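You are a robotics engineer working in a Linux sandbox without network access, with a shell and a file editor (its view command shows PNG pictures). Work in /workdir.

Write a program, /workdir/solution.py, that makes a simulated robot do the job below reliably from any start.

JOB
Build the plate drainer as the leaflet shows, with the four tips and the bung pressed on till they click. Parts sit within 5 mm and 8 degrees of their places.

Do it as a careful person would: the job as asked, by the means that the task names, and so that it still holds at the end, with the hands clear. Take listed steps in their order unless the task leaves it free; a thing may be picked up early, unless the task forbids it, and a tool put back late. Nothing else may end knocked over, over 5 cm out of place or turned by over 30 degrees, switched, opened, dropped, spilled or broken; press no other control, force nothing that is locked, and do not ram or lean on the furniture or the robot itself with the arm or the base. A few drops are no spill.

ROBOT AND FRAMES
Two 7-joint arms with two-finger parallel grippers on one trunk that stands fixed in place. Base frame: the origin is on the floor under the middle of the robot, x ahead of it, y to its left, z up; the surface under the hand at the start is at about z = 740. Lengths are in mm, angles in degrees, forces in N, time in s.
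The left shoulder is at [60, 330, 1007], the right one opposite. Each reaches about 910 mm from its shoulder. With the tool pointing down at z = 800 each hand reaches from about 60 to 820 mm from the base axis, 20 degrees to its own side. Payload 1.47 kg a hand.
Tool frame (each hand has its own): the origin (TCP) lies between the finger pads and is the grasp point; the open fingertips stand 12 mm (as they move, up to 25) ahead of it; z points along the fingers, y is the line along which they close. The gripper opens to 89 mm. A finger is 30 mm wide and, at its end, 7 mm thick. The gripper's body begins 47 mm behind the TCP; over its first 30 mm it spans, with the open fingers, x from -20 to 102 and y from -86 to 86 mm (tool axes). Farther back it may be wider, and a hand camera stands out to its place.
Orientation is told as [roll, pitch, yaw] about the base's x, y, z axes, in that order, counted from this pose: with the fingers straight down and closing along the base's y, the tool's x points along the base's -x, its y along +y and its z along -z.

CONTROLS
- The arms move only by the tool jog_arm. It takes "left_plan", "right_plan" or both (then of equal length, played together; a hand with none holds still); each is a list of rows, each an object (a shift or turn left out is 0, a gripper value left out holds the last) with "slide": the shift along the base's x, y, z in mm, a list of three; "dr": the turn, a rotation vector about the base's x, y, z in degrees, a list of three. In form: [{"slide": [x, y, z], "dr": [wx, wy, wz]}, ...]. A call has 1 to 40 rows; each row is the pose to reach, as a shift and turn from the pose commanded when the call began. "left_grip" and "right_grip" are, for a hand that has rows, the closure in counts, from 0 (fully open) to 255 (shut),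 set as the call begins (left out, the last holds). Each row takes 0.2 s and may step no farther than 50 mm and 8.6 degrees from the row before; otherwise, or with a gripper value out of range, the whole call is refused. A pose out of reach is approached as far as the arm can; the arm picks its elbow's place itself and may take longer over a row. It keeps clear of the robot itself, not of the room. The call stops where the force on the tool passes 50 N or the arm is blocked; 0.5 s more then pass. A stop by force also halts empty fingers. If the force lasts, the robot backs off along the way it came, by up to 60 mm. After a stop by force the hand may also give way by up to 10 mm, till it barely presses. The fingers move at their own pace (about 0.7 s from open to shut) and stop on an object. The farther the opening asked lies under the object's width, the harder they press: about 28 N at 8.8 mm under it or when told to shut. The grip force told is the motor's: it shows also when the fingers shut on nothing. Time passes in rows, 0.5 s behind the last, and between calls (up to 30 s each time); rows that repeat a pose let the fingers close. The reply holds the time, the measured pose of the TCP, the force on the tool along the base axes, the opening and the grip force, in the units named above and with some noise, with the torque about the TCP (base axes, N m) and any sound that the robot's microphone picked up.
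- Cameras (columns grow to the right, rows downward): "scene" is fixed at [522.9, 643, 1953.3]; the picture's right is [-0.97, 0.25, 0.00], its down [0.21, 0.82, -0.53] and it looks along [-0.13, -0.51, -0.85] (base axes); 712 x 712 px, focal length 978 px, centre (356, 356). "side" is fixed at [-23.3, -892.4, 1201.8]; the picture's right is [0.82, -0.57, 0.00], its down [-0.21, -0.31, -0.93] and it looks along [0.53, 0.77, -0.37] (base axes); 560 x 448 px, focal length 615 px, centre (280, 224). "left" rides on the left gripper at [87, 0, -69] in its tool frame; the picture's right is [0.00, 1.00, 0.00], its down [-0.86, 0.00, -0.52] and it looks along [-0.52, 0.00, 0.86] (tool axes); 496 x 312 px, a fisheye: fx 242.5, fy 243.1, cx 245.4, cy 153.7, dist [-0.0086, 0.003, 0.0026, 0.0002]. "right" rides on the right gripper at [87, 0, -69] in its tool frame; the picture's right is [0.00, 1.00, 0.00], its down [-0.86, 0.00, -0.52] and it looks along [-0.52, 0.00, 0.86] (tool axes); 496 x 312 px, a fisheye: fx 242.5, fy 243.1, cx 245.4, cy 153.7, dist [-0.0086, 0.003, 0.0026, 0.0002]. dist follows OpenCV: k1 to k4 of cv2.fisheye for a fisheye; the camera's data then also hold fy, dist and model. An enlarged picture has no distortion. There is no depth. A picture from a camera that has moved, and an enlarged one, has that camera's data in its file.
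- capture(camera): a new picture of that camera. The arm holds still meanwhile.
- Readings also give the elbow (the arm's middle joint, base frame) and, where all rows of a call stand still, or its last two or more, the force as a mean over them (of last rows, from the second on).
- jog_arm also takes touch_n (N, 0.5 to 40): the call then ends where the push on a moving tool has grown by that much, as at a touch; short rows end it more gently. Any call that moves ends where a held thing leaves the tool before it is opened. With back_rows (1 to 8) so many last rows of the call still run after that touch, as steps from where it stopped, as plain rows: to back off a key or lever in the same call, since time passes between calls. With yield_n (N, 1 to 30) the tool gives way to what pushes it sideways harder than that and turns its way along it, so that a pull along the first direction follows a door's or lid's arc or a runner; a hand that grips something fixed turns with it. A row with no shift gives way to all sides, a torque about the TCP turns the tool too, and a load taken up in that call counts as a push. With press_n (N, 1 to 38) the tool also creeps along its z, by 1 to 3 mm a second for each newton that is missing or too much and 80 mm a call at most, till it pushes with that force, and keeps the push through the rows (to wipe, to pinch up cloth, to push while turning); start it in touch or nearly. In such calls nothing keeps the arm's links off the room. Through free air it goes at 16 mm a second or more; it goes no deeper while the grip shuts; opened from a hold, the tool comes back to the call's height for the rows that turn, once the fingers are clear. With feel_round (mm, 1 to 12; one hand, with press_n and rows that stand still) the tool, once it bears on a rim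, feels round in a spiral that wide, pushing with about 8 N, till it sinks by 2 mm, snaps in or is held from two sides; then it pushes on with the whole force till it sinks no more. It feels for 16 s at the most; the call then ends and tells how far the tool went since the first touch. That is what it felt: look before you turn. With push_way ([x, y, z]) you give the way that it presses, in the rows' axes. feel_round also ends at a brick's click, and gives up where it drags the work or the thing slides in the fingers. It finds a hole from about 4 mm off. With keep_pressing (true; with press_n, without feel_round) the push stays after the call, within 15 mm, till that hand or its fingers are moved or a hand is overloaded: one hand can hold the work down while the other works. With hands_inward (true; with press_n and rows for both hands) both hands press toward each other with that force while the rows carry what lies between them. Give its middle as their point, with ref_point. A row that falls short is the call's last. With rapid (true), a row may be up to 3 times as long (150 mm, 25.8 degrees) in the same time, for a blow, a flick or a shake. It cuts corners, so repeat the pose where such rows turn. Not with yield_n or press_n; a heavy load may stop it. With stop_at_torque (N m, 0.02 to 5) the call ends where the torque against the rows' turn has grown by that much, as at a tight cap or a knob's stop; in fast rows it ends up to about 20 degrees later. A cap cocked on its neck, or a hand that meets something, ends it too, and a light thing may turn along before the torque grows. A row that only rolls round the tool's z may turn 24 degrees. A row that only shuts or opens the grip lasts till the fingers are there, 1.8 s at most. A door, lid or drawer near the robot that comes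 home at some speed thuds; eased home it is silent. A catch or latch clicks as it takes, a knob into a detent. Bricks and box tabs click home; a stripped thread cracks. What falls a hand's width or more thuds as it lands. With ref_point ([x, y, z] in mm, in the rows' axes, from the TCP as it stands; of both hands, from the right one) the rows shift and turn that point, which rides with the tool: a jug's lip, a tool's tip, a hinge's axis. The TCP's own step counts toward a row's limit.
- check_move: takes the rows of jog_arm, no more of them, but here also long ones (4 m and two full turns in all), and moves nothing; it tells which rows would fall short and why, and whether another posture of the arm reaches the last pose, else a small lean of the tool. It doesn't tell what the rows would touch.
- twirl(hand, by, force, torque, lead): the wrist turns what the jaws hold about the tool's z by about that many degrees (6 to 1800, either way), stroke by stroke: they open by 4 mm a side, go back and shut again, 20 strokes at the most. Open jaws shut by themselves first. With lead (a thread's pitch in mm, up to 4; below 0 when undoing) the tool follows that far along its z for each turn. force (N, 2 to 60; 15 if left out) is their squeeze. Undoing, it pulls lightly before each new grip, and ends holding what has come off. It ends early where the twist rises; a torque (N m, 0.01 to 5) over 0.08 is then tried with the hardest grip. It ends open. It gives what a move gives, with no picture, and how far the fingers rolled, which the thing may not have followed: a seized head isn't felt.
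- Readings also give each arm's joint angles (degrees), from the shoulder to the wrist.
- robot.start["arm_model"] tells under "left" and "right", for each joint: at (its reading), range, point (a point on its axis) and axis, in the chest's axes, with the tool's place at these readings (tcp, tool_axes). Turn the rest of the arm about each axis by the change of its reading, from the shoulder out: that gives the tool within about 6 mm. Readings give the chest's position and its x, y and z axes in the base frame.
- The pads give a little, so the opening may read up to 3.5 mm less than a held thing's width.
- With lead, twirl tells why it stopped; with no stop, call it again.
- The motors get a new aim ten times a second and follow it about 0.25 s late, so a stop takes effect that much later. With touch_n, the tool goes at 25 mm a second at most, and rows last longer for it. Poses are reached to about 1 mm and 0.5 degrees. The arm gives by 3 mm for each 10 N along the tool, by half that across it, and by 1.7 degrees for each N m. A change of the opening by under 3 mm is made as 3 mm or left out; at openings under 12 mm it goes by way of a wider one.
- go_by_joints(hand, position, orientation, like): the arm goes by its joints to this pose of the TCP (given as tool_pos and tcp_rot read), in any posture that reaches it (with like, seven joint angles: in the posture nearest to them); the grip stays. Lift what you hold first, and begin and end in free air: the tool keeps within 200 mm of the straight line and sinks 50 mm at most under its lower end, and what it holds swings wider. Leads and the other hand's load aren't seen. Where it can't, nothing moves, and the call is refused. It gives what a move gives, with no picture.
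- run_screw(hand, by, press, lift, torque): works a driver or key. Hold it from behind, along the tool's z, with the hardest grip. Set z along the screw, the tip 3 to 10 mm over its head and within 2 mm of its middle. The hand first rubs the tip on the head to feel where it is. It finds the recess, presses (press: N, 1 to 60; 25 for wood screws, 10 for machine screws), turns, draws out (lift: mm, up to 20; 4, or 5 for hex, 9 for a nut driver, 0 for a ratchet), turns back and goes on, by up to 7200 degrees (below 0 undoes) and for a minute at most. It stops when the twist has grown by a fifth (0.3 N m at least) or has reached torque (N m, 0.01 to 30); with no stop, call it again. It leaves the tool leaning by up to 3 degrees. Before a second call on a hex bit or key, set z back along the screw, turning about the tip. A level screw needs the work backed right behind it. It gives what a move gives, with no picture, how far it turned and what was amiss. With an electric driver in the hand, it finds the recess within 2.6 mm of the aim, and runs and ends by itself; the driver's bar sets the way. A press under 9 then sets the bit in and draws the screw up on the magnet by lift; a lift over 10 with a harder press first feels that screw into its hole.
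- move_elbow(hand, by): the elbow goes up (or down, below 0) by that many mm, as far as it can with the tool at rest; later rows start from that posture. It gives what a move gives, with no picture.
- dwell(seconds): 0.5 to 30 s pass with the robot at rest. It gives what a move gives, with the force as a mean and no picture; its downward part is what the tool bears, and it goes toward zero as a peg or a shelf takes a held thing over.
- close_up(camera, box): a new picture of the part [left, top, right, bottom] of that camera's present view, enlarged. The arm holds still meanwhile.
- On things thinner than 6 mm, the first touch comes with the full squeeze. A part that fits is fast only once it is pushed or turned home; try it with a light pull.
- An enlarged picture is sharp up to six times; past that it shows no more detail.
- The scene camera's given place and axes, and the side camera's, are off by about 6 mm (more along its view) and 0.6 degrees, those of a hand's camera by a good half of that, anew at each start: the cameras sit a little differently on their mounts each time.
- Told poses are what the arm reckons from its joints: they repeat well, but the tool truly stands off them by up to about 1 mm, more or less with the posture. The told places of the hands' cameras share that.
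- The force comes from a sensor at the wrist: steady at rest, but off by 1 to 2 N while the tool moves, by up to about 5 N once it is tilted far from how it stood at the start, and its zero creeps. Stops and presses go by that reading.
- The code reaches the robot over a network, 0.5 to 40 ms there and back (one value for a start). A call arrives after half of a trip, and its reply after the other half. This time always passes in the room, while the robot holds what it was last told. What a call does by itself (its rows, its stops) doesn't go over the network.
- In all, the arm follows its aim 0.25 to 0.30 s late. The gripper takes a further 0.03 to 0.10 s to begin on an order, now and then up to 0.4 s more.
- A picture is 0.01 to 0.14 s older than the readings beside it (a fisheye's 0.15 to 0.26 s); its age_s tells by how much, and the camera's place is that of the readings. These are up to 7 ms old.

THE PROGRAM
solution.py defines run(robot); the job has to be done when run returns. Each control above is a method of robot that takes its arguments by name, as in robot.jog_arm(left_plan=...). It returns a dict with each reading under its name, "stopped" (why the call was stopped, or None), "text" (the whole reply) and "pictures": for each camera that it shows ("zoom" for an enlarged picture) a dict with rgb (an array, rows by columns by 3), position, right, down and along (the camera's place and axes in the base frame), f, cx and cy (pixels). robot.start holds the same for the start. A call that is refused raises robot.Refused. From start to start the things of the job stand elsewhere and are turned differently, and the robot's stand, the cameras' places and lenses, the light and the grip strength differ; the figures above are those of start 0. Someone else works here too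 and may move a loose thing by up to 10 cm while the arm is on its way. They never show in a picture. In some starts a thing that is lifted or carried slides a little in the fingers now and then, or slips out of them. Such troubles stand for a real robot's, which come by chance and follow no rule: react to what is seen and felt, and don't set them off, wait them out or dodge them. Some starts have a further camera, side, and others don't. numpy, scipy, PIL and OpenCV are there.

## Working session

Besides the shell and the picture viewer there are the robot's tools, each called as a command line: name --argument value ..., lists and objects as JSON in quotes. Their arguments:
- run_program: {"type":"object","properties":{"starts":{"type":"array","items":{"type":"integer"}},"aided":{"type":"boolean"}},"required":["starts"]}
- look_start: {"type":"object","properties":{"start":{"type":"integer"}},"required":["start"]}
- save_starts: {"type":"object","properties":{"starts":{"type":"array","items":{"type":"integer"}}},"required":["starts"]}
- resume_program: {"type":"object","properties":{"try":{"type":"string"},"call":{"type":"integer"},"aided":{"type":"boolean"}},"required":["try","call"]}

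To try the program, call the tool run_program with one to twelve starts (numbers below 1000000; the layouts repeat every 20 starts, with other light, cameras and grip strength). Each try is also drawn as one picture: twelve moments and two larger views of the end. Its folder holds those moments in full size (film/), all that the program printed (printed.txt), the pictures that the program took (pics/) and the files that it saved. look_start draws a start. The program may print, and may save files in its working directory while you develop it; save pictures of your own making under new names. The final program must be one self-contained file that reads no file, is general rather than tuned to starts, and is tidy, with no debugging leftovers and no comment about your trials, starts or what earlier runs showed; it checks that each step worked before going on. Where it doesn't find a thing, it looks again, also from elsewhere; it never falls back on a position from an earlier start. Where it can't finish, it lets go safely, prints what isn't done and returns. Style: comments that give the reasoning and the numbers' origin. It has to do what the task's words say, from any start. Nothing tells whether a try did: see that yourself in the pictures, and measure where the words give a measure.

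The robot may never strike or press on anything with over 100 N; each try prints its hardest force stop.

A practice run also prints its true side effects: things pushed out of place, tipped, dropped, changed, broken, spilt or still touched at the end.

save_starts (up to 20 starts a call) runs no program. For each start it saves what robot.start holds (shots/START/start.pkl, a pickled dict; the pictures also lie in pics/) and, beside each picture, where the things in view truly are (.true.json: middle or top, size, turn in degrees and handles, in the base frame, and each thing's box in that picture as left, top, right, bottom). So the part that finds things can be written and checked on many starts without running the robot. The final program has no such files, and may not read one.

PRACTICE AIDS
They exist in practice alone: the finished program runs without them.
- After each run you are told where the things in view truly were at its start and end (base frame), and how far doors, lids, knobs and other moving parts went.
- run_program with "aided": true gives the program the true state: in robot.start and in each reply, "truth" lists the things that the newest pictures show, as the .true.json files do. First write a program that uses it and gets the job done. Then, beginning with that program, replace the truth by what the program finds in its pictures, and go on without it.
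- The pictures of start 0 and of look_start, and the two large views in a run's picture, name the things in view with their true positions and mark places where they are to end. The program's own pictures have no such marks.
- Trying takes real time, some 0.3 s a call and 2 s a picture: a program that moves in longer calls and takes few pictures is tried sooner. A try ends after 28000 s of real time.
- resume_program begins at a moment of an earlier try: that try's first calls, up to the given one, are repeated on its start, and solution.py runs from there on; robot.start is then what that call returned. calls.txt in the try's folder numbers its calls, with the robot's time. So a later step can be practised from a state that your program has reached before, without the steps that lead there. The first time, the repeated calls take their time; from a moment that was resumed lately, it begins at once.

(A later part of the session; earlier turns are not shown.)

```bash
cd /workdir; wc -l src/*.py; cat mk.sh; ls; ls dev tmp | head -120
```

```text
    24 src/dbg0.py
    72 src/dbg1.py
    15 src/e_drop.py
    17 src/e_lean.py
    25 src/e_meet.py
    15 src/e_press.py
    11 src/e_slide.py
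    38 src/e_survey.py
   356 src/p1_geom.py
   126 src/p1b_kit.py
   195 src/p2_view.py
   133 src/p2b_search.py
   106 src/p2c_hunt.py
   142 src/p3_hand.py
   175 src/p4_scene.py
   221 src/p5_plan.py
   553 src/p6_job.py
  2224 total
#!/bin/sh
cd /workdir/src
cat p1_geom.py p1b_kit.py p2_view.py p2b_search.py p2c_hunt.py p3_hand.py p4_scene.py p5_plan.py p6_job.py > ../final.py
cat ../final.py dbg0.py dbg1.py "$@" > ../solution.py
cd ..; python3 -c "import solution"
dev
final.py
mk.sh
mont.py
pics
runs
shots
solution.py
src
src_v1
start0
tmp
dev:
basem.py
e1.py
e2.py
e3.py
e4.py
ed.py
geo0.py
geo1.py
mock.py
off.py
seg.sh
sf.py
sum.py
sum.sh
xlib.py

tmp:
a.png
a0.png
a1.png
b.png
b1.png
b2.png
basefit.pkl
basefitL.pkl
cal5.pkl
cal8.pkl
e1.py
e2.py
f_bung_0_4.png
f_bung_0_7.png
f_prong_0_3.png
f_prong_0_4.png
f_prong_0_6.png
f_tip_1_5.png
fing.pkl
h1.py
h2.py
h3.py
o0
o1
s34.png
scene0.pkl
scene1.pkl
scene10.pkl
scene11.pkl
scene12.pkl
scene13.pkl
scene2.pkl
scene3.pkl
scene5.pkl
scene7.pkl
scene9.pkl
scenes0.png
scenes1.png
scenes2.png
scenes3.png
scenes4.png
t1.py
t2.py
t3.py
t4.py
t5.py
t6.py
t7.py
u1.py
u2.py
u3.py
u4.py
u5.py
u6.py
u7.py
v1.py
v2.py
v3.py
v4.py
```

```bash
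cd /workdir; cat src/p1_geom.py src/p1b_kit.py
```

```text
"""Builds the plate drainer in the order of its leaflet.

Lengths are in mm, angles in degrees, forces in N. A pose is a 4 x 4 matrix, in the
robot's base frame unless said otherwise.
"""
import collections
import contextlib
import functools
import itertools
import re
from dataclasses import dataclass, replace

import cv2
import numpy as np
from numpy.linalg import inv, norm
from scipy.ndimage import maximum_filter, maximum_filter1d
from scipy.optimize import least_squares
from scipy.spatial.transform import Rotation

TABLE = 740.0


class Trouble(Exception):
    """A step did not go as it should."""


# ---------------------------------------------------------------- poses

DOWN = np.diag([1.0, -1.0, -1.0, 1.0])  # fingers down, camera on the +x side


def pose(at=(0, 0, 0), turn=(0, 0, 0)):
    """The pose with this place and rotation vector."""
    T = np.eye(4)
    T[:3, :3] = cv2.Rodrigues(np.radians(np.array(turn, float)))[0]
    T[:3, 3] = at
    return T


def flat(x, y, z, yaw=0.0):
    return pose((x, y, z), (0, 0, yaw))


def frame(at, y, z):
    """The pose with this place and these y and z axes."""
    T = pose(at)
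    T[:3, :3] = np.c_[np.cross(y, z), y, z]
    return T


def raised(T, by):
    return flat(0, 0, by) @ T


def unit(vectors):
    return vectors / (norm(vectors, axis=-1, keepdims=True) + 1e-9)


def twist(T):
    """The inverse of pose(): place and rotation vector as six numbers."""
    return np.r_[T[:3, 3], Rotation.from_matrix(T[:3, :3]).as_rotvec(degrees=True)]


def apply(T, points):
    """Points carried by a pose, or by each of many poses."""
    return np.asarray(points, float) @ np.swapaxes(T[..., :3, :3], -1, -2) + (T[..., None, :3, 3] if T.ndim > 2 else T[:3, 3])


def ramp(value, low, high):
    return np.clip((value - low) / (high - low), 0, 1)


def wrap(angle):
    return (angle + 180) % 360 - 180


def yaw_of(T):
    """The turn about the vertical that is left when the tilt is taken out."""
    return np.degrees(np.arctan2(T[..., 1, 0] - T[..., 0, 1], T[..., 0, 0] + T[..., 1, 1]))


def tilt_of(T):
    return np.degrees(np.arccos(np.clip(T[..., 2, 2], -1, 1)))


def tool_pose(at, heading=0.0, lean=0.0):
    """Fingers down with the camera toward `heading`, then the fingertips swung that way by `lean`."""
    return flat(*at, heading) @ DOWN @ pose(turn=(0, lean, 0))


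# ---------------------------------------------------------------- shapes

class Shape:
    """Outline points to match in pictures, and solids that hide things and stand in the way.

    A row of `edges` is a point, its tangent and a radius: the outline of a round rod lies
    that far beside its axis. A row of `solids` is a middle, three half sizes and the number of
    axes in which it is round: 0 for a box, 2 for an upright cylinder, 3 for a ball.
    """

    def __init__(self, spacing=4.0, opaque=True):
        self.spacing, self.opaque = spacing, opaque
        self.edges, self.solids = np.zeros((0, 7)), np.zeros((0, 7))

    def curve(self, points, tangents, radius=0.0):
        for side in (radius, -radius) if radius else (0.0,):
            rows = np.c_[points, np.broadcast_to(tangents, points.shape), np.full(len(points), side)]
            self.edges = np.vstack([self.edges, rows])

    def line(self, a, b, radius=0.0):
        a, along = np.array(a, float), np.subtract(b, a)
        n = max(2, round(norm(along) / self.spacing))
        self.curve(a + (np.arange(n)[:, None] + 0.5) / n * along, along / norm(along), radius)

    def ring(self, x, y, z, radius):
        n = max(12, round(2 * np.pi * radius / min(self.spacing, 2.5)))
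        a = (np.arange(n) + 0.5) * 2 * np.pi / n
        self.curve(np.c_[x + radius * np.cos(a), y + radius * np.sin(a), z + 0 * a], np.c_[-np.sin(a), np.cos(a), 0 * a])

    def rect(self, x, y, z, half_x, half_y):
        for s in (1, -1):
            self.line((x - half_x, y + s * half_y, z), (x + half_x, y + s * half_y, z))
            self.line((x + s * half_x, y - half_y, z), (x + s * half_x, y + half_y, z))

    def solid(self, x, y, half_x, half_y, z0, z1, round_in=0):
        self.solids = np.vstack([self.solids, (x, y, (z0 + z1) / 2, half_x, half_y, (z1 - z0) / 2, round_in)])

    def corners(self, x, y, half_x, half_y, z0, z1):
        for u, v in itertools.product((x - half_x, x + half_x), (y - half_y, y + half_y)):
            self.line((u, v, z0), (u, v, z1))

    def block(self, x, y, half_x, half_y, z0, z1):
        self.rect(x, y, z0, half_x, half_y)
        self.rect(x, y, z1, half_x, half_y)
        self.corners(x, y, half_x, half_y, z0, z1)
        self.solid(x, y, half_x, half_y, z0, z1)

    def walls(self, x, y, half_x, half_y, z0, z1, thickness):
        self.rect(x, y, z1, half_x, half_y)
        self.rect(x, y, z1, half_x - thickness, half_y - thickness)
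        for s in (1, -1):
            self.solid(x + s * (half_x - thickness / 2), y, thickness / 2, half_y, z0, z1)
            self.solid(x, y + s * (half_y - thickness / 2), half_x, thickness / 2, z0, z1)

    def rod(self, x, y, radius, z0, z1):
        self.line((x, y, z0), (x, y, z1), radius)
        self.solid(x, y, radius, radius, z0, z1, 2)

    def outline(self, eye):
        """The outline points as seen from `eye`, in the shape's own frame."""
        return self.edges[:, :3] + self.edges[:, 6:] * unit(np.cross(self.edges[:, 3:6], eye - self.edges[:, :3]))

    def underside(self, T):
        """The outline points of the shape at `T`, those of round rods at their lowest."""
        slope = self.edges[:, 3:6] @ T[2, :3]
        return apply(T, self.edges[:, :3]) - np.outer(abs(self.edges[:, 6]) * np.sqrt(abs(1 - slope ** 2)), (0, 0, 1))

    def boxes(self):
        """The eight corners of each solid's bounding box."""
        return self.solids[:, None, :3] + self.solids[:, None, 3:6] * list(itertools.product((-1, 1), repeat=3))

    def bounds(self):
        return np.array([self.boxes.min((0, 1)), self.boxes.max((0, 1))])

    @property
    def middle(self):
        return self.bounds.mean(0)

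    @property
    def reach(self):
        """How far it extends from each of the three axes through its middle."""
        half = self.bounds[1] - self.middle
        return np.sqrt(half @ half - half ** 2)

    def hides(self, points, eye, grow=-0.15):
        """Which points lie behind a solid; shrunk a little, a solid does not hide its own edges."""
        half, is_round = self.solids[:, 3:6] + grow, np.arange(3) < self.solids[:, 6:]
        start, ray = points[:, None] - self.solids[:, :3], (eye - points)[:, None] + 1e-9
        a, b = (-half - start) / ray, (half - start) / ray
        enter, leave = np.minimum(a, b).max(2), np.maximum(a, b).min(2)
        start, ray = start * is_round, ray * is_round
        square = (ray ** 2).sum(2) + 1e-9  # for a box the chord comes out endless
        nearest = -(start * ray).sum(2) / square
        chord = np.sqrt(np.maximum(nearest ** 2 + (half[:, 0] ** 2 - (start ** 2).sum(2)) / square, 0))
        return (np.maximum(np.maximum(enter, nearest - chord), 0) < np.minimum(np.minimum(leave, nearest + chord), 1)).any(1)

    def distance(self, points):
        """The least distance from any of the points to any solid."""
        offset, is_round = points[:, None] - self.solids[:, :3], np.arange(3) < self.solids[:, 6:]
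        straight = norm(np.maximum(abs(offset) - self.solids[:, 3:6], 0) * ~is_round, axis=2)
        return np.hypot(straight, np.maximum(norm(offset * is_round, axis=2) - self.solids[:, 3], 0)).min()

    def skin(self, step=8.0, which=slice(None)):
        """Points on the faces of the solids' bounding boxes."""
        faces = []
        for solid in np.atleast_2d(self.solids[which]):
            axes = [np.linspace(-1, 1, int(np.ceil(2 * half / step)) + 1) for half in solid[3:6]]
            grid = np.stack(np.meshgrid(*axes), -1).reshape(-1, 3)
            faces.append(solid[:3] + grid[abs(grid).max(1) == 1] * solid[3:6])
        return np.vstack(faces)


# The kit's sizes were measured in enlarged pictures from several sides. A part's origin is the
# middle of its underside. The base's x runs toward its pocket, its y toward its sockets. Nearly
# all edges have a 1 mm chamfer, so outlines are drawn that much under the true tops.
FLOOR = 7.0
STAND_FLOOR = 4.0
SOCKETS = [(x, 68.0) for x in (-132.3, -68.3, -4.3, 59.7)]
DRAIN = (124.3, 68.0)
POCKET = (116.4, -36.2)
RAIL_SEATS = [(-38.0, 2.0), (-38.0, -82.0)]
RAIL_HOLES = [30.0 * (k - 2.5) for k in range(6)]


def base_shape():
    s = Shape()
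    s.walls(0, 0, 160, 106, 0, 16.3, 4.5)
    s.solid(0, 0, 160, 106, 0, FLOOR - 1)
    for (x, y), inner, outer, top in [(at, 5.7, 9.55, 28) for at in SOCKETS] + [(DRAIN, 7.4, 12.9, 17.2)]:
        s.rod(x, y, outer, FLOOR, top)
        s.ring(x, y, top, inner)
        s.ring(x, y, top, outer)
    for (x, y), end in itertools.product(RAIL_SEATS, (-98, 98)):
        s.rod(x + end, y, 3.9, FLOOR, 22)
        s.ring(x + end, y, 22.7, 3.2)
    s.walls(*POCKET, 31.7, 51.7, 0, 18.5, 2.4)
    return s


def rail_shape():
    s = Shape()
    s.block(0, 0, 110.2, 11, 0, 21.3)
    for (x, radius), z in itertools.product([(x, 3.0) for x in RAIL_HOLES] + [(-98, 4.5), (98, 4.5)], (0, 21.3)):
        s.ring(x, 0, z, radius)
    return s


def hoop_shape():
    s = Shape(3.0)
    a = (np.arange(40) + 0.5) * np.pi / 40
    arc = np.c_[42 * np.cos(a), 0 * a, 62.6 + 42 * np.sin(a)]
    s.curve(arc, np.c_[-np.sin(a), 0 * a, np.cos(a)], 2.4)
    for x, _, z in arc:
        s.solid(x, 0, 2.4, 2.4, z - 2.4, z + 2.4, 3)
    for x in (-42, 42):
        s.rod(x, 0, 2.4, 0, 62.6)
        s.ring(x, 0, 0.3, 2.4)
    return s


def bung_shape():
    s = Shape(1.5)
    s.rod(0, 0, 7.6, 1, 9.5)
    s.rod(0, 0, 12, 9.5, 21)
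    for z, radius in ((1, 7.6), (9.5, 12), (21, 12)):
        s.ring(0, 0, z, radius)
    return s


def prong_shape():
    s = Shape(2.5)
    s.rod(0, 0, 5, 0.8, 103.3)
    s.rod(0, 0, 3.45, 103.3, 113)
    for z, radius in ((0.8, 5), (103.3, 5), (113, 3.45)):
        s.ring(0, 0, z, radius)
    return s


def tip_shape():
    s = Shape(1.5)
    s.rod(0, 0, 8.2, 0.8, 15.3)
    s.solid(0, 0, 4.2, 4.2, 15.3, 18.5, 2)
    for z, radius in ((0.8, 3.5), (0.8, 8.2), (15.3, 8.2), (18.5, 4.2)):
        s.ring(0, 0, z, radius)
    return s


def holder_shape():
    s = Shape()
    s.walls(0, 0, 47.9, 27.9, 0, 87.3, 2.7)
    s.solid(0, 0, 47.9, 27.9, 0, 3)
    s.rect(0, 0, 0, 47.9, 27.9)
    s.corners(0, 0, 47.9, 27.9, 0, 87.3)
    return s


def divider_shape():
    s = Shape(2.0)
    s.block(0, 0, 24, 1.95, 0, 101.4)
    return s


def stand_shape(half_x, half_y, top, part=None, slots=()):
    """A wooden stand; with `part`, the outlines of those that it holds are added."""
    s = Shape()
    s.block(0, 0, half_x, half_y, 0, top)
    for x, y in slots if part else ():
        s.edges = np.vstack([s.edges, part.edges[::2] + (x, y, STAND_FLOOR, 0, 0, 0, 0)])
    return s


def leaflet_shape():
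    """An A3 card that leans back by 30 degrees from its lower edge, with its prop behind it."""
    s = Shape(8.0, opaque=False)
    s.line((0, -214, 1), (0, 214, 1))
    for y in (-214, 214):
        s.line((0, y, 1), (150, y, 260))
        s.line((1, y, 1), (40, y, 1))
    for x in np.arange(0, 150, 7.5):
        s.solid((x + 180) / 2, 0, (180 - x) / 2, 214, 0, 1.73 * x + 8)
    return s


def fingertip(opening):
    """How far the fingertips stand ahead of the TCP: the linkage swings them back as it opens."""
    return np.interp(opening, (0, 16, 36.8, 58, 72, 88.8), (25.0, 25.7, 25.05, 21.9, 18.4, 12.76))


def gripper_shape(opening):
    """The hand in its tool frame: edges of the fingers that its camera sees, and all its bulk."""
    s = Shape(1.5)
    tip, pad = fingertip(opening), opening / 2 + np.interp(opening, (36.8, 88.8), (0.26, 0.53))
    for side in (1, -1):
        s.line((-10, side * pad, tip - 0.65), (10, side * pad, tip - 0.65))
        s.line((-15.45, side * pad, tip - 30), (-15.45, side * pad, tip - 6))
        s.line((15.45, side * (pad + 7.03), tip - 12), (15.45, side * (pad + 7.03), tip - 5))
        s.line((14.35, side * (pad + 2.6), tip - 0.68), (14.35, side * (pad + 6.2), tip - 0.68))
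        s.line((7.26, side * (pad + 14.1), tip - 26), (7.26, side * (pad + 14.1), tip - 12.5))
        s.solid(0, side * (pad + 3.5), 15.5, 3.5, tip - 36, tip)
        s.solid(0, side * (pad + 7), 8, 7.2, tip - 50, tip - 11)
        s.solid(0, side * (pad + 12), 18, 12, tip - 50, tip - 33)
        s.solid(0, side * (pad + 21), 18, 21, -75, tip - 45)
    s.solid(0, 0, 24, 50, -90, -47)
    s.solid(0, 0, 40, 50, -200, -90)
    s.solid(-48, 0, 18, 22, -135, -78)
    return s


@functools.cache
def hand_shape(opening):
    """The gripper with the camera and its strut."""
    s = gripper_shape(opening)
    s.solid(93, 0, 21, 18, -105, -52)
    s.solid(58, 0, 18, 10, -150, -95)
    return s


@functools.cache
def hand_bulk(opening):
    """Points on the hand's surface, finer on the fingers, and on the ring within which the wrist may lie."""
    s, wrist = hand_shape(opening), Shape()
    for z, radius in ((-189, 76), (-206, 117), (-247, 134), (-288, 117)):
        wrist.ring(0, 0, z, radius)
    return np.vstack([s.skin(), s.skin(3.0, [0, 1, 4, 5]), wrist.edges[::6, :3]])


# ---------------------------------------------------------------- the kit

@dataclass
class Look:
    """How to search for a thing that stands on the table: by its top edges at `height` (with this
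    share of the score) and its colour. `merit` lies between what it and its best look-alike score."""
    shape: Shape
    height: float
    colour: str
    edge_share: float
    merit: float
    yaws: range = range(1)


@dataclass(eq=False)
class Grasp:
    """The tool's pose in the part's frame, and the way by which it comes and leaves."""
    tool: np.ndarray
    width: float
    opening: float  # before shutting and after letting go
    cost: float = 0.0
    back: tuple = (0, 0, 1)

    def turned(self, turn):
        return replace(self, tool=turn @ self.tool, back=turn[:3, :3] @ self.back)

    def backed(self, by):
        return pose(by * np.array(self.back)) @ self.tool


@dataclass(eq=False)
class Kind:
    name: str
    shape: Shape
    look: Look = None
    colour: str = None
    turns: int = 2  # so many turns about z leave it the same; 24 stands for round
    reversible: bool = False  # the same upside down
    twins: tuple = ()  # turns about its middle that only a close look tells apart
    grasps: tuple = ()  # to put it in with
    pinches: tuple = ()  # (point, closing axis, width): to pick it up with, however it lies
    press: float = 0.0  # the force that makes it click

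    def about_middle(self, turn):
        return pose(self.shape.middle, turn) @ pose(-self.shape.middle)

    def symmetries(self):
        flips = [np.eye(4), self.about_middle((180, 0, 0))][:1 + self.reversible]
        return np.array([flat(0, 0, 0, 360 * k / self.turns) @ flip for k in range(self.turns) for flip in flips])


def grasps(width, slack, height, leans, places=((0, 0),), cost=0.0):
    """Grasps with the fingertips at `height`, at (x, heading) on the part. Leaning adds up to 120 mm of reach."""
    found = []
    for (x, heading), lean in itertools.product(places, leans):
        z = max(height, 2.5 + 15.5 * abs(np.sin(np.radians(lean))))  # a leaning finger's corner hangs lower
        tool = tool_pose((x, 0, z), heading, lean) @ pose((0, 0, -fingertip(width)))
        found.append(Grasp(tool, width, width + slack, cost + (lean / 15) ** 2 + (lean < 0) + abs(x) / 25))
    return found


X, Y, Z = np.eye(3)


def round_pinches(point, along, width):
    return [(point, pose(turn=angle * along)[:3, :3] @ Y, width) for angle in range(0, 180, 15)]


def hoop_pinches():
    """On the legs and the lower part of the bow, which leaves the top to the other hand."""
    found = []
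    for side in (1, -1):
        found += [pinch for z in (16, 32, 48) for pinch in round_pinches((42 * side, 0, z), Z, 4.8)]
        found += round_pinches((40.6 * side, 0, 73.5), unit(np.array([-0.26 * side, 0, 0.97])), 6)
    return found


def holder_pinches():
    outside = [((x, 0, z), Y, 56) for x in (-38, -20, 0, 20, 38) for z in (10, 25, 45, 78)]
    return outside + [((x, y, z), X, 3) for x in (-46.5, 46.5) for y in (-10, 0, 10) for z in (80, 86)]


def standing(name, shape, *look, **more):
    look = Look(shape, *look)
    return Kind(name, shape, look, look.colour, **more)


ANY_SIDE = [(0, 180, 0)] + [tilt * flat(0, 0, 0, way)[:3, 0] for tilt in (55, 90, 140) for way in range(0, 360, 30)]

LEAFLET = standing('leaflet', leaflet_shape(), 1, 'grey', 0.3, 1.15, range(-40, 41, 2))
BASE = standing('base', base_shape(), 16.3, 'grey', 0.7, 1.35, range(0, 360, 3))
RAIL = standing('rail', rail_shape(), 21.3, 'wood', 0.5, 1.35, range(0, 180, 2), reversible=True, twins=[(90, 0, 0)],
                grasps=grasps(22, 12, 13, (0,), [(x, 0) for x in (0, -30, 30)]),
                pinches=[((x, 0, 10.7), axis, 22) for x in (-70, -45, -20, 20, 45, 70) for axis in (Y, Z)])
HOOP = Kind('hoop', hoop_shape(), grasps=grasps(4.8, 11, 95, (0,)) + grasps(4.8, 11, 95, (12,), cost=2), pinches=hoop_pinches())
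BUNG = standing('bung', bung_shape(), 21, 'dark', 0.3, 1.15, turns=24, twins=ANY_SIDE, press=24,
                grasps=grasps(24, 13, 12, (0, 15, -15)),
                pinches=round_pinches((0, 0, 4), Z, 15.2) + round_pinches((0, 0, 15), Z, 24) + [((0, 0, 10.5), Z, 21.5)])
PRONG = Kind('prong', prong_shape(), colour='wood', turns=24, twins=[(180, 0, 0)], grasps=grasps(10, 13, 80, (0, 12, 24, 34)),
             pinches=[pinch for z in (12, 30, 48, 70, 92) for pinch in round_pinches((0, 0, z), Z, 10)])
TIP = standing('tip', tip_shape(), 15.3, 'teal', 0.1, 0.9, turns=24, twins=ANY_SIDE, press=15,
               grasps=grasps(16.8, 12, 4, (0, 12, 24, 32, -15)) + grasps(16.8, 12, 9, (0, 12, 24), cost=3),
               pinches=round_pinches((0, 0, 3), Z, 16.8) + round_pinches((0, 0, 8), Z, 16.8) + [((0, 0, 9), Z, 18.5)])
HOLDER = standing('holder', holder_shape(), 87.3, 'teal', 0.6, 1.2, range(0, 180, 4), twins=[(0, a, 0) for a in (90, 180, 270)],
                  grasps=grasps(56, 12, 70, (0, 15, 30), [(x, 0) for x in (0, -25, 25)])
                  + grasps(3, 14, 70, (0, 15, 30), [(-46.5, 90), (46.5, 90)], cost=1.0), pinches=holder_pinches())
DIVIDER = Kind('divider', divider_shape(), colour='grey', reversible=True, grasps=grasps(4, 12, 88, (0, 15, 28)),
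               pinches=[((0, 0, z), X, 48) for z in (15, 33, 50, 68, 86)]
               + [((x, 0, z), Y, 4) for x in (-16, 16) for z in (10, 35, 66, 91)])


def stand(part, size, slots, *look):
    """A stand is searched for with its parts in it."""
    look = Look(stand_shape(*size, part.shape, slots), *look, range(0, 180, 3))
    return Kind(part.name + ' stand', stand_shape(*size), look, 'wood'), 1, part, slots


# What stands on the table beside the base: its kind and number, and the parts that it holds with their places.
KIT = [(LEAFLET, 1, None, ()), (RAIL, 2, None, ()), (HOLDER, 1, None, ()),
       stand(HOOP, (56, 100, 27), [(0, 34 * (k - 2.5)) for k in range(6)], 27, 'wood', 0.5, 1.2),
       stand(PRONG, (20, 90, 24.7), [(0, 44 * (k - 1.5)) for k in range(4)], 24.7, 'wood', 0.6, 1.2),
       stand(DIVIDER, (32, 30, 22.4), [(0, -18), (0, 18)], 105, 'grey', 0.75, 1.1),
       (BUNG, 1, None, ()), (TIP, 4, None, ())]
```

```bash
cd /workdir; cat src/p2_view.py src/p2b_search.py src/p2c_hunt.py
```

```text
# ---------------------------------------------------------------- pictures

class View:
    """One picture of a hand camera, with the hand as it stood."""

    def __init__(self, hand, picture):
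        self.hand, self.tool, self.gripper = hand, hand.pose, gripper_shape(hand.opening)
        self.rgb, self.dist = picture['rgb'], picture.get('dist')
        self.focal = np.array([picture['f'], picture.get('fy', picture['f'])])
        self.centre = np.array([picture['cx'], picture['cy']]) - 0.5  # told with pixel middles at 0.5
        self.size = np.array(self.rgb.shape[1::-1])
        self.slopes = None

    @property
    def camera(self):
        return self.tool @ self.hand.mount

    def project(self, points):
        q = apply(inv(self.camera), points)
        if self.dist is None:
            return self.centre + self.focal * q[..., :2] / np.maximum(q[..., 2:], 1)
        r = norm(q[..., :2], axis=-1, keepdims=True) + 1e-9
        angle = np.arctan2(r, q[..., 2:])
        return self.centre + self.focal * q[..., :2] / r * angle * np.polyval([*self.dist[::-1], 1], angle ** 2)

    def inside(self, pixels):
        """The fisheye's picture is black beyond a circle as wide as the frame."""
        framed = ((pixels > 3) & (pixels < self.size - 4)).all(-1)
        return framed if self.dist is None else framed & (norm(pixels - self.centre, axis=-1) < 0.49 * self.size[0])

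    def all_pixels(self):
        return np.dstack(np.meshgrid(*map(np.arange, self.size)))

    def rays(self):
        """The direction of each pixel of a wide picture; the fisheye's angle grows almost evenly."""
        offset = (self.all_pixels() - self.centre) / self.focal
        angle = norm(offset, axis=2, keepdims=True)
        return np.dstack([unit(offset) * np.sin(angle), np.cos(angle)]) @ self.camera[:3, :3].T

    def clear_of(self, bodies):
        """The pixels that show neither the hand nor the hull of any of these sets of points."""
        clear = self.inside(self.all_pixels()).astype(np.uint8)
        for points in [apply(self.tool, self.gripper.skin(which=k)) for k in range(9)] + bodies:
            cv2.fillConvexPoly(clear, cv2.convexHull(self.project(points).astype(np.int32)), 0)
        return cv2.erode(clear, None)

    def behind_fingers(self, points):
        back = inv(self.tool)
        return self.gripper.hides(apply(back, points), self.hand.mount[:3, 3], grow=0.8)

    def profiles(self, pixels, normals, offsets):
        """Along each normal: how steep the picture is, and how much that looks like this edge (up to 1)."""
        if self.slopes is None:
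            self.slopes = slopes_of(self.rgb)
        dx, dy, noise = self.slopes
        tangents = normals[:, ::-1] * (-1, 1)
        gx = gy = 0
        for beside in (-1.5, 0, 1.5):
            at = ((pixels + beside * tangents)[:, None] + offsets[:, None] * normals[:, None]).astype(np.float32)
            gx, gy = gx + cv2.remap(dx, at, None, cv2.INTER_LINEAR) / 3, gy + cv2.remap(dy, at, None, cv2.INTER_LINEAR) / 3
        nx, ny = normals[:, 0, None, None], normals[:, 1, None, None]
        across, along = ((gx * nx + gy * ny) ** 2).sum(2), ((gy * nx - gx * ny) ** 2).sum(2)
        return np.sqrt(across), np.maximum(across - 2 * along, 0) / (across + along + noise ** 2)


def slopes_of(rgb):
    """Gradients of brightness and two colour differences, and the size that mere grain gives them."""
    mix = np.float32([[1 / 3, 1 / 3, 1 / 3], [0.7, 0, -0.7], [-0.5, 1, -0.5]])
    smooth = cv2.GaussianBlur(cv2.transform(rgb.astype(np.float32), mix), (0, 0), 0.7)
    dx, dy = (cv2.Sobel(smooth, cv2.CV_32F, k, 1 - k, scale=1 / 8) for k in (1, 0))
    return dx, dy, 0.5 + 1.5 * np.median(np.sqrt((dx ** 2 + dy ** 2).sum(2))[::3, ::3])


class Outline:
    """What one view should show of a shape: pixels, normals, and how a change of pose shifts them."""

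    def __init__(self, view, shape, T, axes, others):
        eye = view.camera[:3, 3]
        own_eye = apply(inv(T), eye)
        own = shape.outline(own_eye)
        points = apply(T, own)
        pixels = view.project(points)
        keep = np.flatnonzero(view.inside(pixels))
        if shape is not view.gripper:
            keep = keep[~view.behind_fingers(points[keep])]
            for other, where in [(shape, T), *others]:
                if other.opaque:
                    back = inv(where)
                    keep = keep[~other.hides(apply(back, points[keep]), apply(back, eye))]
        points, pixels = points[keep], pixels[keep]
        slope = np.stack([view.project(points + 0.1 * axis) - pixels for axis in np.eye(3)], 2) / 0.1
        tangents = np.einsum('nij,nj->ni', slope, shape.edges[keep, 3:6] @ T[:3, :3].T)
        normals = unit(tangents[:, ::-1] * (-1, 1))
        push = np.einsum('ni,nij->nj', normals, slope)
        scale = norm(push, axis=1)
        keep = norm(tangents, axis=1) > 0.2 * scale  # an edge seen end on has no direction
        moment = np.radians(np.cross(points - axes[:3, 3], push))
        self.view, self.pixels, self.normals, self.scale = view, pixels[keep], normals[keep], scale[keep]
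        self.shifts = np.c_[push @ axes[:3, :3], moment @ axes[:3, :3]][keep]

    def nearest_edges(self, reach):
        """Pixels from each point to the best edge within `reach` mm of it, and how clear that edge is."""
        limit = np.maximum(reach * self.scale, 1.5)[:, None]
        offsets = np.arange(-np.ceil(limit.max()) - 1, np.ceil(limit.max()) + 1.1, 0.5)
        steep, likeness = self.view.profiles(self.pixels, self.normals, offsets)
        a, b, c, offsets = steep[:, :-2], steep[:, 1:-1], steep[:, 2:], offsets[1:-1]
        likeness = likeness[:, 1:-1] * ((b >= a) & (b > c) & (abs(offsets) < 1.4 * limit))
        best = np.arange(len(b)), (likeness * np.sqrt(b) * np.exp(-(offsets / limit) ** 2)).argmax(1)
        between = 0.25 * (a - c)[best] / np.minimum((a - 2 * b + c)[best], -1e-6)
        return offsets[best[1]] + np.clip(between, -0.25, 0.25), likeness[best]


class Fit:
    """The pose near `T` at which a shape matches the views best.

    `play` is how far it may be off (one standard deviation): shifts along and turns about `axes`.
    `support` is the share of the expected outline that is really there, and `information` the
    inverse covariance that the pictures alone give.
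    """

    def __init__(self, shape, T, views, play, axes=None, others=()):
        self.axes = T @ pose(shape.edges[:, :3].mean(0)) if axes is None else axes
        self.shape, self.first, self.views, self.others = shape, T, views, others
        self.play, self.change = np.maximum(play, 1e-3), np.zeros(6)
        self.support, self.seen, self.information = 0.0, 0, np.zeros((6, 6))
        self.sample()
        for reach in (1.6, 1.1, 0.8, 0.7):
            self.refine(reach)

    @property
    def pose(self):
        return self.axes @ pose(self.change[:3], self.change[3:]) @ inv(self.axes) @ self.first

    def outlines(self):
        T, axes = self.pose, self.axes @ pose(self.change[:3])
        found = [Outline(view, self.shape, T, axes, self.others) for view in self.views]
        return [outline for outline in found if len(outline.pixels) > 3]

    def sample(self):
        """Try poses all over the play, so that refining does not settle on a neighbouring edge."""
        tables = []
        for o in self.outlines():
            span = int(min(3 * norm(o.shifts * self.play, axis=1).max(), 150)) + 3
            few = slice(None, None, 1 + len(o.pixels) // 400)
            likeness = o.view.profiles(o.pixels[few], o.normals[few], np.arange(-span, span + 1.0))[1]
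            tables.append((likeness, o.shifts[few], span, np.median(o.scale)))
        random = np.random.default_rng(0)
        for spread, blur in ((1.2, 0.8), (0.5, 0.5), (0.2, 0.3)) if tables else ():
            tries = np.vstack([self.change, self.change + spread * self.play * random.normal(size=(2500, 6))])
            score = []
            for likeness, shifts, span, scale in tables:
                smooth = cv2.GaussianBlur(likeness, (0, 1), max(blur * scale, 0.7))
                columns = np.clip(np.rint(tries @ shifts.T).astype(int) + span, 0, 2 * span)
                score.append(smooth[np.arange(len(shifts)), columns])
            self.change = tries[(np.hstack(score).mean(1) - 0.003 * ((tries / self.play) ** 2).sum(1)).argmax()]

    def refine(self, reach):
        outlines = self.outlines()
        if not outlines:
            return
        offset, clear = map(np.concatenate, zip(*(o.nearest_edges(reach) for o in outlines)))
        shifts, scale = np.vstack([o.shifts for o in outlines]), np.concatenate([o.scale for o in outlines])
        # Neighbouring points share their errors (chamfers, blur), so each counts as good to 0.6 mm only.
        trust = clear / (1 + (0.6 * scale) ** 2)
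        step = np.zeros(6)
        for _ in range(6):
            miss = (offset - shifts @ step) / np.maximum(0.35 * reach * scale, 0.5)
            weighted = shifts.T * trust / (1 + miss ** 2)
            self.information = weighted @ shifts
            step = np.linalg.solve(self.information + np.diag(self.play ** -2.0),
                                   weighted @ offset - self.change / self.play ** 2)
        self.change = self.change + step
        self.seen, self.support = len(clear), np.mean(clear / (1 + (miss / 2.5) ** 4))


def shift_over_hole(view, shape, T, hole):
    """How far a part at `T` truly is from there, judged by how much of a rail's dark hole it covers.

    Chrome mirrors whatever is behind it, so a hoop's leg has a clear outline only against a hole.
    Returns the level shift, or None where the leg's end is not in front of the hole.
    """
    step, eye = 0.15, view.camera[:3, 3]
    across = np.arange(-45, 46) * step
    offsets = np.dstack([*np.meshgrid(across, across), np.zeros((91, 91))])
    radius = norm(offsets, axis=2)
    light = cv2.remap(np.float32(view.rgb).mean(2), np.float32(view.project(hole + offsets)), None, cv2.INTER_LINEAR)
    bright = (2 * ramp(light / np.median(light[radius > 4.5]), 0.4, 0.75) - 1) * (radius < 2.6)
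    covered = shape.hides(apply(inv(T), hole + offsets.reshape(-1, 3)), apply(inv(T), eye), grow=0)
    score = cv2.matchTemplate(np.float32(2 * covered - 1).reshape(91, 91), np.float32(bright[27:-27, 27:-27]), cv2.TM_CCORR)
    row, column = np.unravel_index(score.argmax(), score.shape)
    if score.max() < 0.75 * (radius < 2.6).sum() or abs(bright.sum()) > 0.85 * (radius < 2.6).sum():
        return None
    return step * np.array([27 - column, 27 - row, 0])


# ---------------------------------------------------------------- searching the table

CELL = 2.5  # about one pixel of a wide picture at the table's far corners
GRID = np.stack(np.meshgrid(np.arange(110, 950, CELL), np.arange(-640, 660, CELL)), -1)


def cells_of(points):
    return np.clip(np.rint((points[..., :2] - GRID[0, 0]) / CELL), 0, np.array(GRID.shape[1::-1]) - 1).astype(np.int32)


def read(layer, points):
    cells = cells_of(points)
    return layer[cells[..., 1], cells[..., 0]]


def paint(layer, points, value):
    return cv2.fillConvexPoly(layer, cv2.convexHull(cells_of(points).reshape(-1, 2)), value)


def widened(layer, by):
    return cv2.dilate(layer, cv2.getStructuringElement(cv2.MORPH_ELLIPSE, (2 * round(by / CELL) + 1,) * 2))


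def colour_shares(rgb, grey):
    """How much each pixel, taken relative to the base's grey, is of each colour (0 to 1).

    The limits lie between what the kit and the table show under all lights: the table has the
    stands' hue at half their brightness, and the blue bench is a paler teal than the tips.
    """
    rgb = (rgb + np.float32(4)) / np.float32(grey)
    red, blue, light = np.log(rgb[..., 0] / rgb[..., 1]), np.log(rgb[..., 2] / rgb[..., 1]), rgb.mean(2)
    neutral = ramp(abs(red) + abs(blue), 0.42, 0.22)
    return {'teal': ramp(red, -0.2, -0.45) * ramp(abs(blue), 0.35, 0.2),
            'wood': ramp(red - blue, 0.25, 0.4) * ramp(light, 0.55, 0.8),
            'table': ramp(red - blue, 0.15, 0.3) * ramp(red - blue, 0.95, 0.75) * ramp(light, 0.85, 0.65),
            'grey': neutral * ramp(red, -0.2, -0.1) * ramp(light, 0.35, 0.55),
            'dark': neutral * ramp(light, 0.55, 0.35)}


def overhead(views, look, others):
    """The level plane at a thing's height, drawn from all views.

    Its layers are the edges' direction (doubled angle, two layers), the thing's colour and the table's.
    """
    points = np.dstack([GRID, np.full(GRID.shape[:2], TABLE + look.height)])
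    tall = [apply(T, shape.edges[:, :3]) for shape, T in others]
    tall = [outline for outline in tall if outline[:, 2].max() > TABLE + look.height + 40]
    total, weights = 0, 0
    for view in views:
        pixels, ray = view.project(points).astype(np.float32), view.camera[:3, 3] - points
        weight = (ray[..., 2] / norm(ray, axis=2)) ** 3  # steep looks count most
        weight *= cv2.remap(view.clear_of(tall), pixels, None, cv2.INTER_NEAREST)
        rgb = cv2.remap(view.rgb, pixels, None, cv2.INTER_LINEAR, borderMode=cv2.BORDER_REPLICATE)
        dx, dy, _ = slopes_of(rgb)
        energy, colours = (dx ** 2 + dy ** 2).sum(2) + 9, colour_shares(rgb, view.hand.grey)
        layers = [(dx ** 2 - dy ** 2).sum(2) / energy, (2 * dx * dy).sum(2) / energy, colours[look.colour], colours['table']]
        total, weights = total + np.dstack(layers) * weight[..., None], weights + weight
    return np.float32(total / (weights[..., None] + 0.02))


def stencil(look, yaw):
    """What `overhead` shows of a thing: its level top edges, its colour inside them and the table round about."""
    edges = look.shape.edges[(abs(look.shape.edges[:, 2] - look.height) < 3) & (abs(look.shape.edges[:, 5]) < 0.1)]
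    radius = norm(edges[:, :2], axis=1).max()
    half, turn = int(radius / CELL) + 8, flat(0, 0, 0, yaw)
    cells = np.rint(apply(turn, edges[:, :3])[:, :2] / CELL + half).astype(np.int32)
    tangents = apply(turn, edges[:, 3:6])
    layers = np.zeros((2 * half + 1, 2 * half + 1, 4), np.float32)
    angle = 2 * np.arctan2(tangents[:, 0], -tangents[:, 1])
    for k, part in enumerate((np.cos(angle), np.sin(angle))):
        np.add.at(layers[..., k], (cells[:, 1], cells[:, 0]), look.edge_share * part / len(edges))
    inner = cv2.fillConvexPoly(np.zeros(layers.shape[:2], np.uint8), cv2.convexHull(cells), 1)
    away = cv2.distanceTransform(1 - inner, cv2.DIST_L2, 5)
    around = (away > 3) & (away < 7)
    alone = 2.0 if radius < 20 else 0.7  # else the corner of a big thing passes for a small one
    layers[..., 2] = (1 - look.edge_share) * (inner / inner.sum() - alone * around / around.sum())
    layers[..., 3] = 0.25 * around / around.sum()
    return cv2.GaussianBlur(layers, (0, 0), 0.6), half


def search(look, views, count, others):
    """The `count` best (merit, fit) for a thing resting on the table, away from the other (shape, pose)."""
    layers = overhead(views, look, others)
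    best, best_yaw = np.zeros(GRID.shape[:2], np.float32), np.zeros(GRID.shape[:2])
    for yaw in look.yaws:
        pattern, half = stencil(look, yaw)
        score = cv2.matchTemplate(cv2.copyMakeBorder(layers, *[half] * 4, cv2.BORDER_CONSTANT), pattern, cv2.TM_CCORR)
        best_yaw[score > best] = yaw
        best = np.maximum(best, score)
    for shape, T in others:
        paint(best, apply(T, shape.edges[:, :3]), 0)
    found = []
    for _ in range(count + 5):
        cell = np.unravel_index(best.argmax(), best.shape)
        play = (2, 2, 0.5, 0, 0, 1.5 * (len(look.yaws) > 1))
        fit = Fit(look.shape, flat(*GRID[cell], TABLE, best_yaw[cell]), views, play, others=others)
        found.append((best[cell] + fit.support, fit))
        best[norm(GRID - GRID[cell], axis=2) < (18 if len(look.yaws) == 1 else 32)] = 0
    chosen = []
    for merit, fit in sorted(found, key=lambda entry: -entry[0]):
        middle = apply(fit.pose, [look.shape.solids[0, :3]])
        if all(look.shape.distance(apply(inv(other.pose), middle)) > 8 for _, other in chosen):
            chosen.append((merit, fit))
    return chosen[:count]


def calibrate(hand, base, sights, finger_views):
    """Correct the camera's mount from looks at the base from several sides and at the fingers.

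    Returns the base's pose and whether all looks agree.
    """
    # Each look tells its shape's pose in the camera's frame. The arm truly stands off its told pose
    # by some 0.4 mm and 0.06 degrees from posture to posture; the fingers ride with the camera.
    looks = [(Fit(BASE.shape, base, views, (4, 4, 4, 0.6, 0.6, 1)), (0.4,) * 3 + (0.06,) * 3) for views in sights]
    looks += [(Fit(views[0].gripper, views[0].tool, views, (1, 1, 1, 0.3, 0.3, 0.3)), (0.1,) * 6) for views in finger_views]
    told, seen = hand.mount, []
    for fit, slack in looks:
        covariance = inv(fit.information + 1e-4 * np.eye(6)) + np.diag(np.square(slack))
        seen.append((fit, fit.pose, np.linalg.cholesky(inv(covariance)).T))

    def misfits(x):
        mount, out = told @ pose(x[:3], x[3:6]), []
        for fit, T, whiten in seen:
            tool = fit.views[0].tool
            expected = base @ pose(x[6:9], x[9:]) if fit.shape is BASE.shape else tool
            out.append(whiten @ twist(inv(fit.axes) @ tool @ told @ inv(tool @ mount) @ expected @ inv(T) @ fit.axes))
        return np.r_[np.concatenate(out), x / (6, 6, 6, 0.7, 0.7, 0.7, 10, 10, 2, 0.1, 0.1, 3)]

    result = least_squares(misfits, np.zeros(12), loss='soft_l1', f_scale=2)
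    hand.mount = told @ pose(result.x[:3], result.x[3:6])
    return base @ pose(result.x[6:9], result.x[9:]), abs(result.fun).max() < 6 and min(fit.support for fit, _ in looks) > 0.6


# ---------------------------------------------------------------- finding a part that fell

class Volume:
    """What several wide views show in the space round a place, without the things that are known.

    Each voxel holds a matrix M, such that t M t tells how well an edge along t is seen there, and
    how much of the wanted colour is seen there.
    """
    STEP = 3.0

    def __init__(self, views, place, colour, known):
        self.corner = np.array([place[0] - 156, place[1] - 156, TABLE - 3])
        points = self.corner + self.STEP * np.moveaxis(np.indices((105, 105, 50)), 0, -1)
        total = 0
        for view in views:
            pixels = np.float32(view.project(points)).reshape(105, -1, 2)
            layers = self.layers_of(view, colour, known)
            total = total + np.dstack([cv2.remap(layer, pixels, None, cv2.INTER_LINEAR) for layer in layers])
        total = total.reshape(105, 105, 50, -1)
        total = total[..., :-1] / np.maximum(total[..., -1:], 0.6 * len(views))
        self.edges, self.colour = total[..., :9].reshape(105, 105, 50, 3, 3), total[..., 9]

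    @staticmethod
    def layers_of(view, colour, known):
        dx, dy, noise = slopes_of(view.rgb)
        xx, yy, xy = (cv2.GaussianBlur((a * b).sum(2), (0, 0), 0.8) for a, b in ((dx, dx), (dy, dy), (dx, dy)))
        clear = view.clear_of([thing.points for thing in known if thing.kind is LEAFLET])  # it pictures all the parts
        strength = clear * np.hypot(xx - yy, 2 * xy) / (xx + yy + (2 * noise) ** 2)
        share = clear * colour_shares(view.rgb, view.hand.grey).get(colour, 0.0)
        for thing in known:
            for pixel in Outline(view, thing.kind.shape, thing.pose, thing.pose, []).pixels:
                cv2.circle(strength, np.rint(pixel).astype(int), 2, 0, -1)
            if thing.kind.colour == colour:
                cv2.fillConvexPoly(share, cv2.convexHull(np.rint(view.project(thing.points)).astype(np.int32)), 0)
        # An edge in the picture lies in a plane through the camera; M favours the directions in that plane.
        rays, angle = view.rays(), np.arctan2(2 * xy, xx - yy)[..., None] / 2
        normal = unit(np.cross(rays, np.gradient(rays, axis=0) * np.cos(angle) - np.gradient(rays, axis=1) * np.sin(angle)))
        matrix = strength[..., None, None] * (np.eye(3) - 3 * normal[..., None] * normal[..., None, :])
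        layers = [*np.moveaxis(matrix.reshape(*strength.shape, 9), 2, 0), share, clear]
        return [cv2.GaussianBlur(np.float32(layer), (0, 0), 1.6) for layer in layers]

    def voxels(self, points):
        index = np.clip(np.rint((points - self.corner) / self.STEP).astype(int), 0, np.array(self.colour.shape) - 1)
        return tuple(np.moveaxis(index, -1, 0))

    def score(self, shape, edges, poses):
        points, tangents = apply(poses, edges[:, :3]), edges[:, 3:6] @ np.swapaxes(poses[:, :3, :3], 1, 2)
        rim = points + edges[:, 6:] * unit(np.cross(tangents, Z))  # all views are from above
        score = np.einsum('npi,npij,npj->n', tangents, self.edges[self.voxels(rim)], tangents, optimize=True) / len(edges)
        middle = apply(poses, [shape.middle])
        score += 0.4 * self.colour[self.voxels(middle + 0.7 * (rim - middle))].mean(1)
        if norm(shape.middle) < 20:  # a small part is a blob of its colour with none round it
            score -= 0.6 * self.colour[self.voxels(middle + 20 * unit((rim - middle) * (1, 1, 0)))].mean(1)
        return score - 0.03 * np.maximum(TABLE - 2 - rim[..., 2].min(1), 0)

    def guesses(self, shape, count):
        """Lay the shape along strong edges in all ways, then improve the best poses by ever smaller random steps."""
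        random = np.random.default_rng(0)
        edges = shape.edges[random.permutation(len(shape.edges))[:70]]
        strength = norm(self.edges, axis=(3, 4)) / 2.45 + 0.4 * self.colour
        peaks = np.argwhere((strength == maximum_filter(strength, 3)) & (strength > 0.1))
        peaks = peaks[np.argsort(-strength[tuple(peaks.T)])[:300]]
        if not len(peaks):
            return []
        # Views from above leave the vertical always possible, so level directions get a head start.
        along = np.linalg.eigh(self.edges[tuple(peaks.T)] - 0.1 * np.outer(Z, Z))[1][..., 2]
        n = 40000
        peak, edge = random.integers(len(peaks), size=n), shape.edges[random.integers(len(shape.edges), size=n)]
        direction = unit(along[peak] * random.choice([-1, 1], (n, 1)) * np.c_[np.ones((n, 2)), random.integers(2, size=n)])
        turn = Rotation.from_rotvec(direction * random.uniform(0, 2 * np.pi, (n, 1))) \
            * Rotation.from_rotvec(np.pi * unit(direction + edge[:, 3:6]))
        middles = self.corner + self.STEP * peaks[peak] + turn.apply(shape.middle - edge[:, :3])

        def poses_of(turn, middles):
            poses = np.tile(np.eye(4), (len(middles), 1, 1))
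            poses[:, :3, :3], poses[:, :3, 3] = turn.as_matrix(), middles - turn.apply(shape.middle)
            return poses

        score = self.score(shape, edges[:35], poses_of(turn, middles))
        for keep, shift in ((1000, 5), (500, 4), (250, 3), (200, 3), (150, 2), (100, 2), (100, 1), (100, 1)):
            best = np.repeat(np.argsort(-score)[:keep], 16)
            step = shift * random.normal(size=(keep, 16, 6)) * random.random((keep, 16, 1))
            step[:, 0] = 0
            step = step.reshape(-1, 6)
            turn = turn[best] * Rotation.from_rotvec(step[:, 3:] / np.maximum(shape.reach, 8))
            middles = middles[best] + step[:, :3]
            score = self.score(shape, edges, poses_of(turn, middles))
            best = score.reshape(keep, 16).argmax(1) + 16 * np.arange(keep)
            turn, middles, score = turn[best], middles[best], score[best]
        poses, found = poses_of(turn, middles), []
        for k in np.argsort(-score):
            if len(found) < count and all(norm(middles[k] - middles[other]) > 10 for other in found):
                found.append(k)
        return [(score[k], poses[k]) for k in found]


def fit_fallen(kind, T, views, others, shift, twins=()):
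    """The best fit near `T`, of the part itself and of each of these other ways to lie."""
    shape = kind.shape
    if twins is ANY_SIDE:
        T = pose(apply(T, shape.middle) - shape.middle)
    play = np.r_[(shift,) * 3, np.minimum(np.degrees(shift / shape.reach), 12)] * (1, 1, 1, 1, 1, kind.turns == 2)
    fits = [Fit(shape, T @ kind.about_middle(turn), views, play, others=others) for turn in [(0, 0, 0), *twins]]
    return max(fits, key=lambda fit: fit.support * (fit.seen > 12))
```

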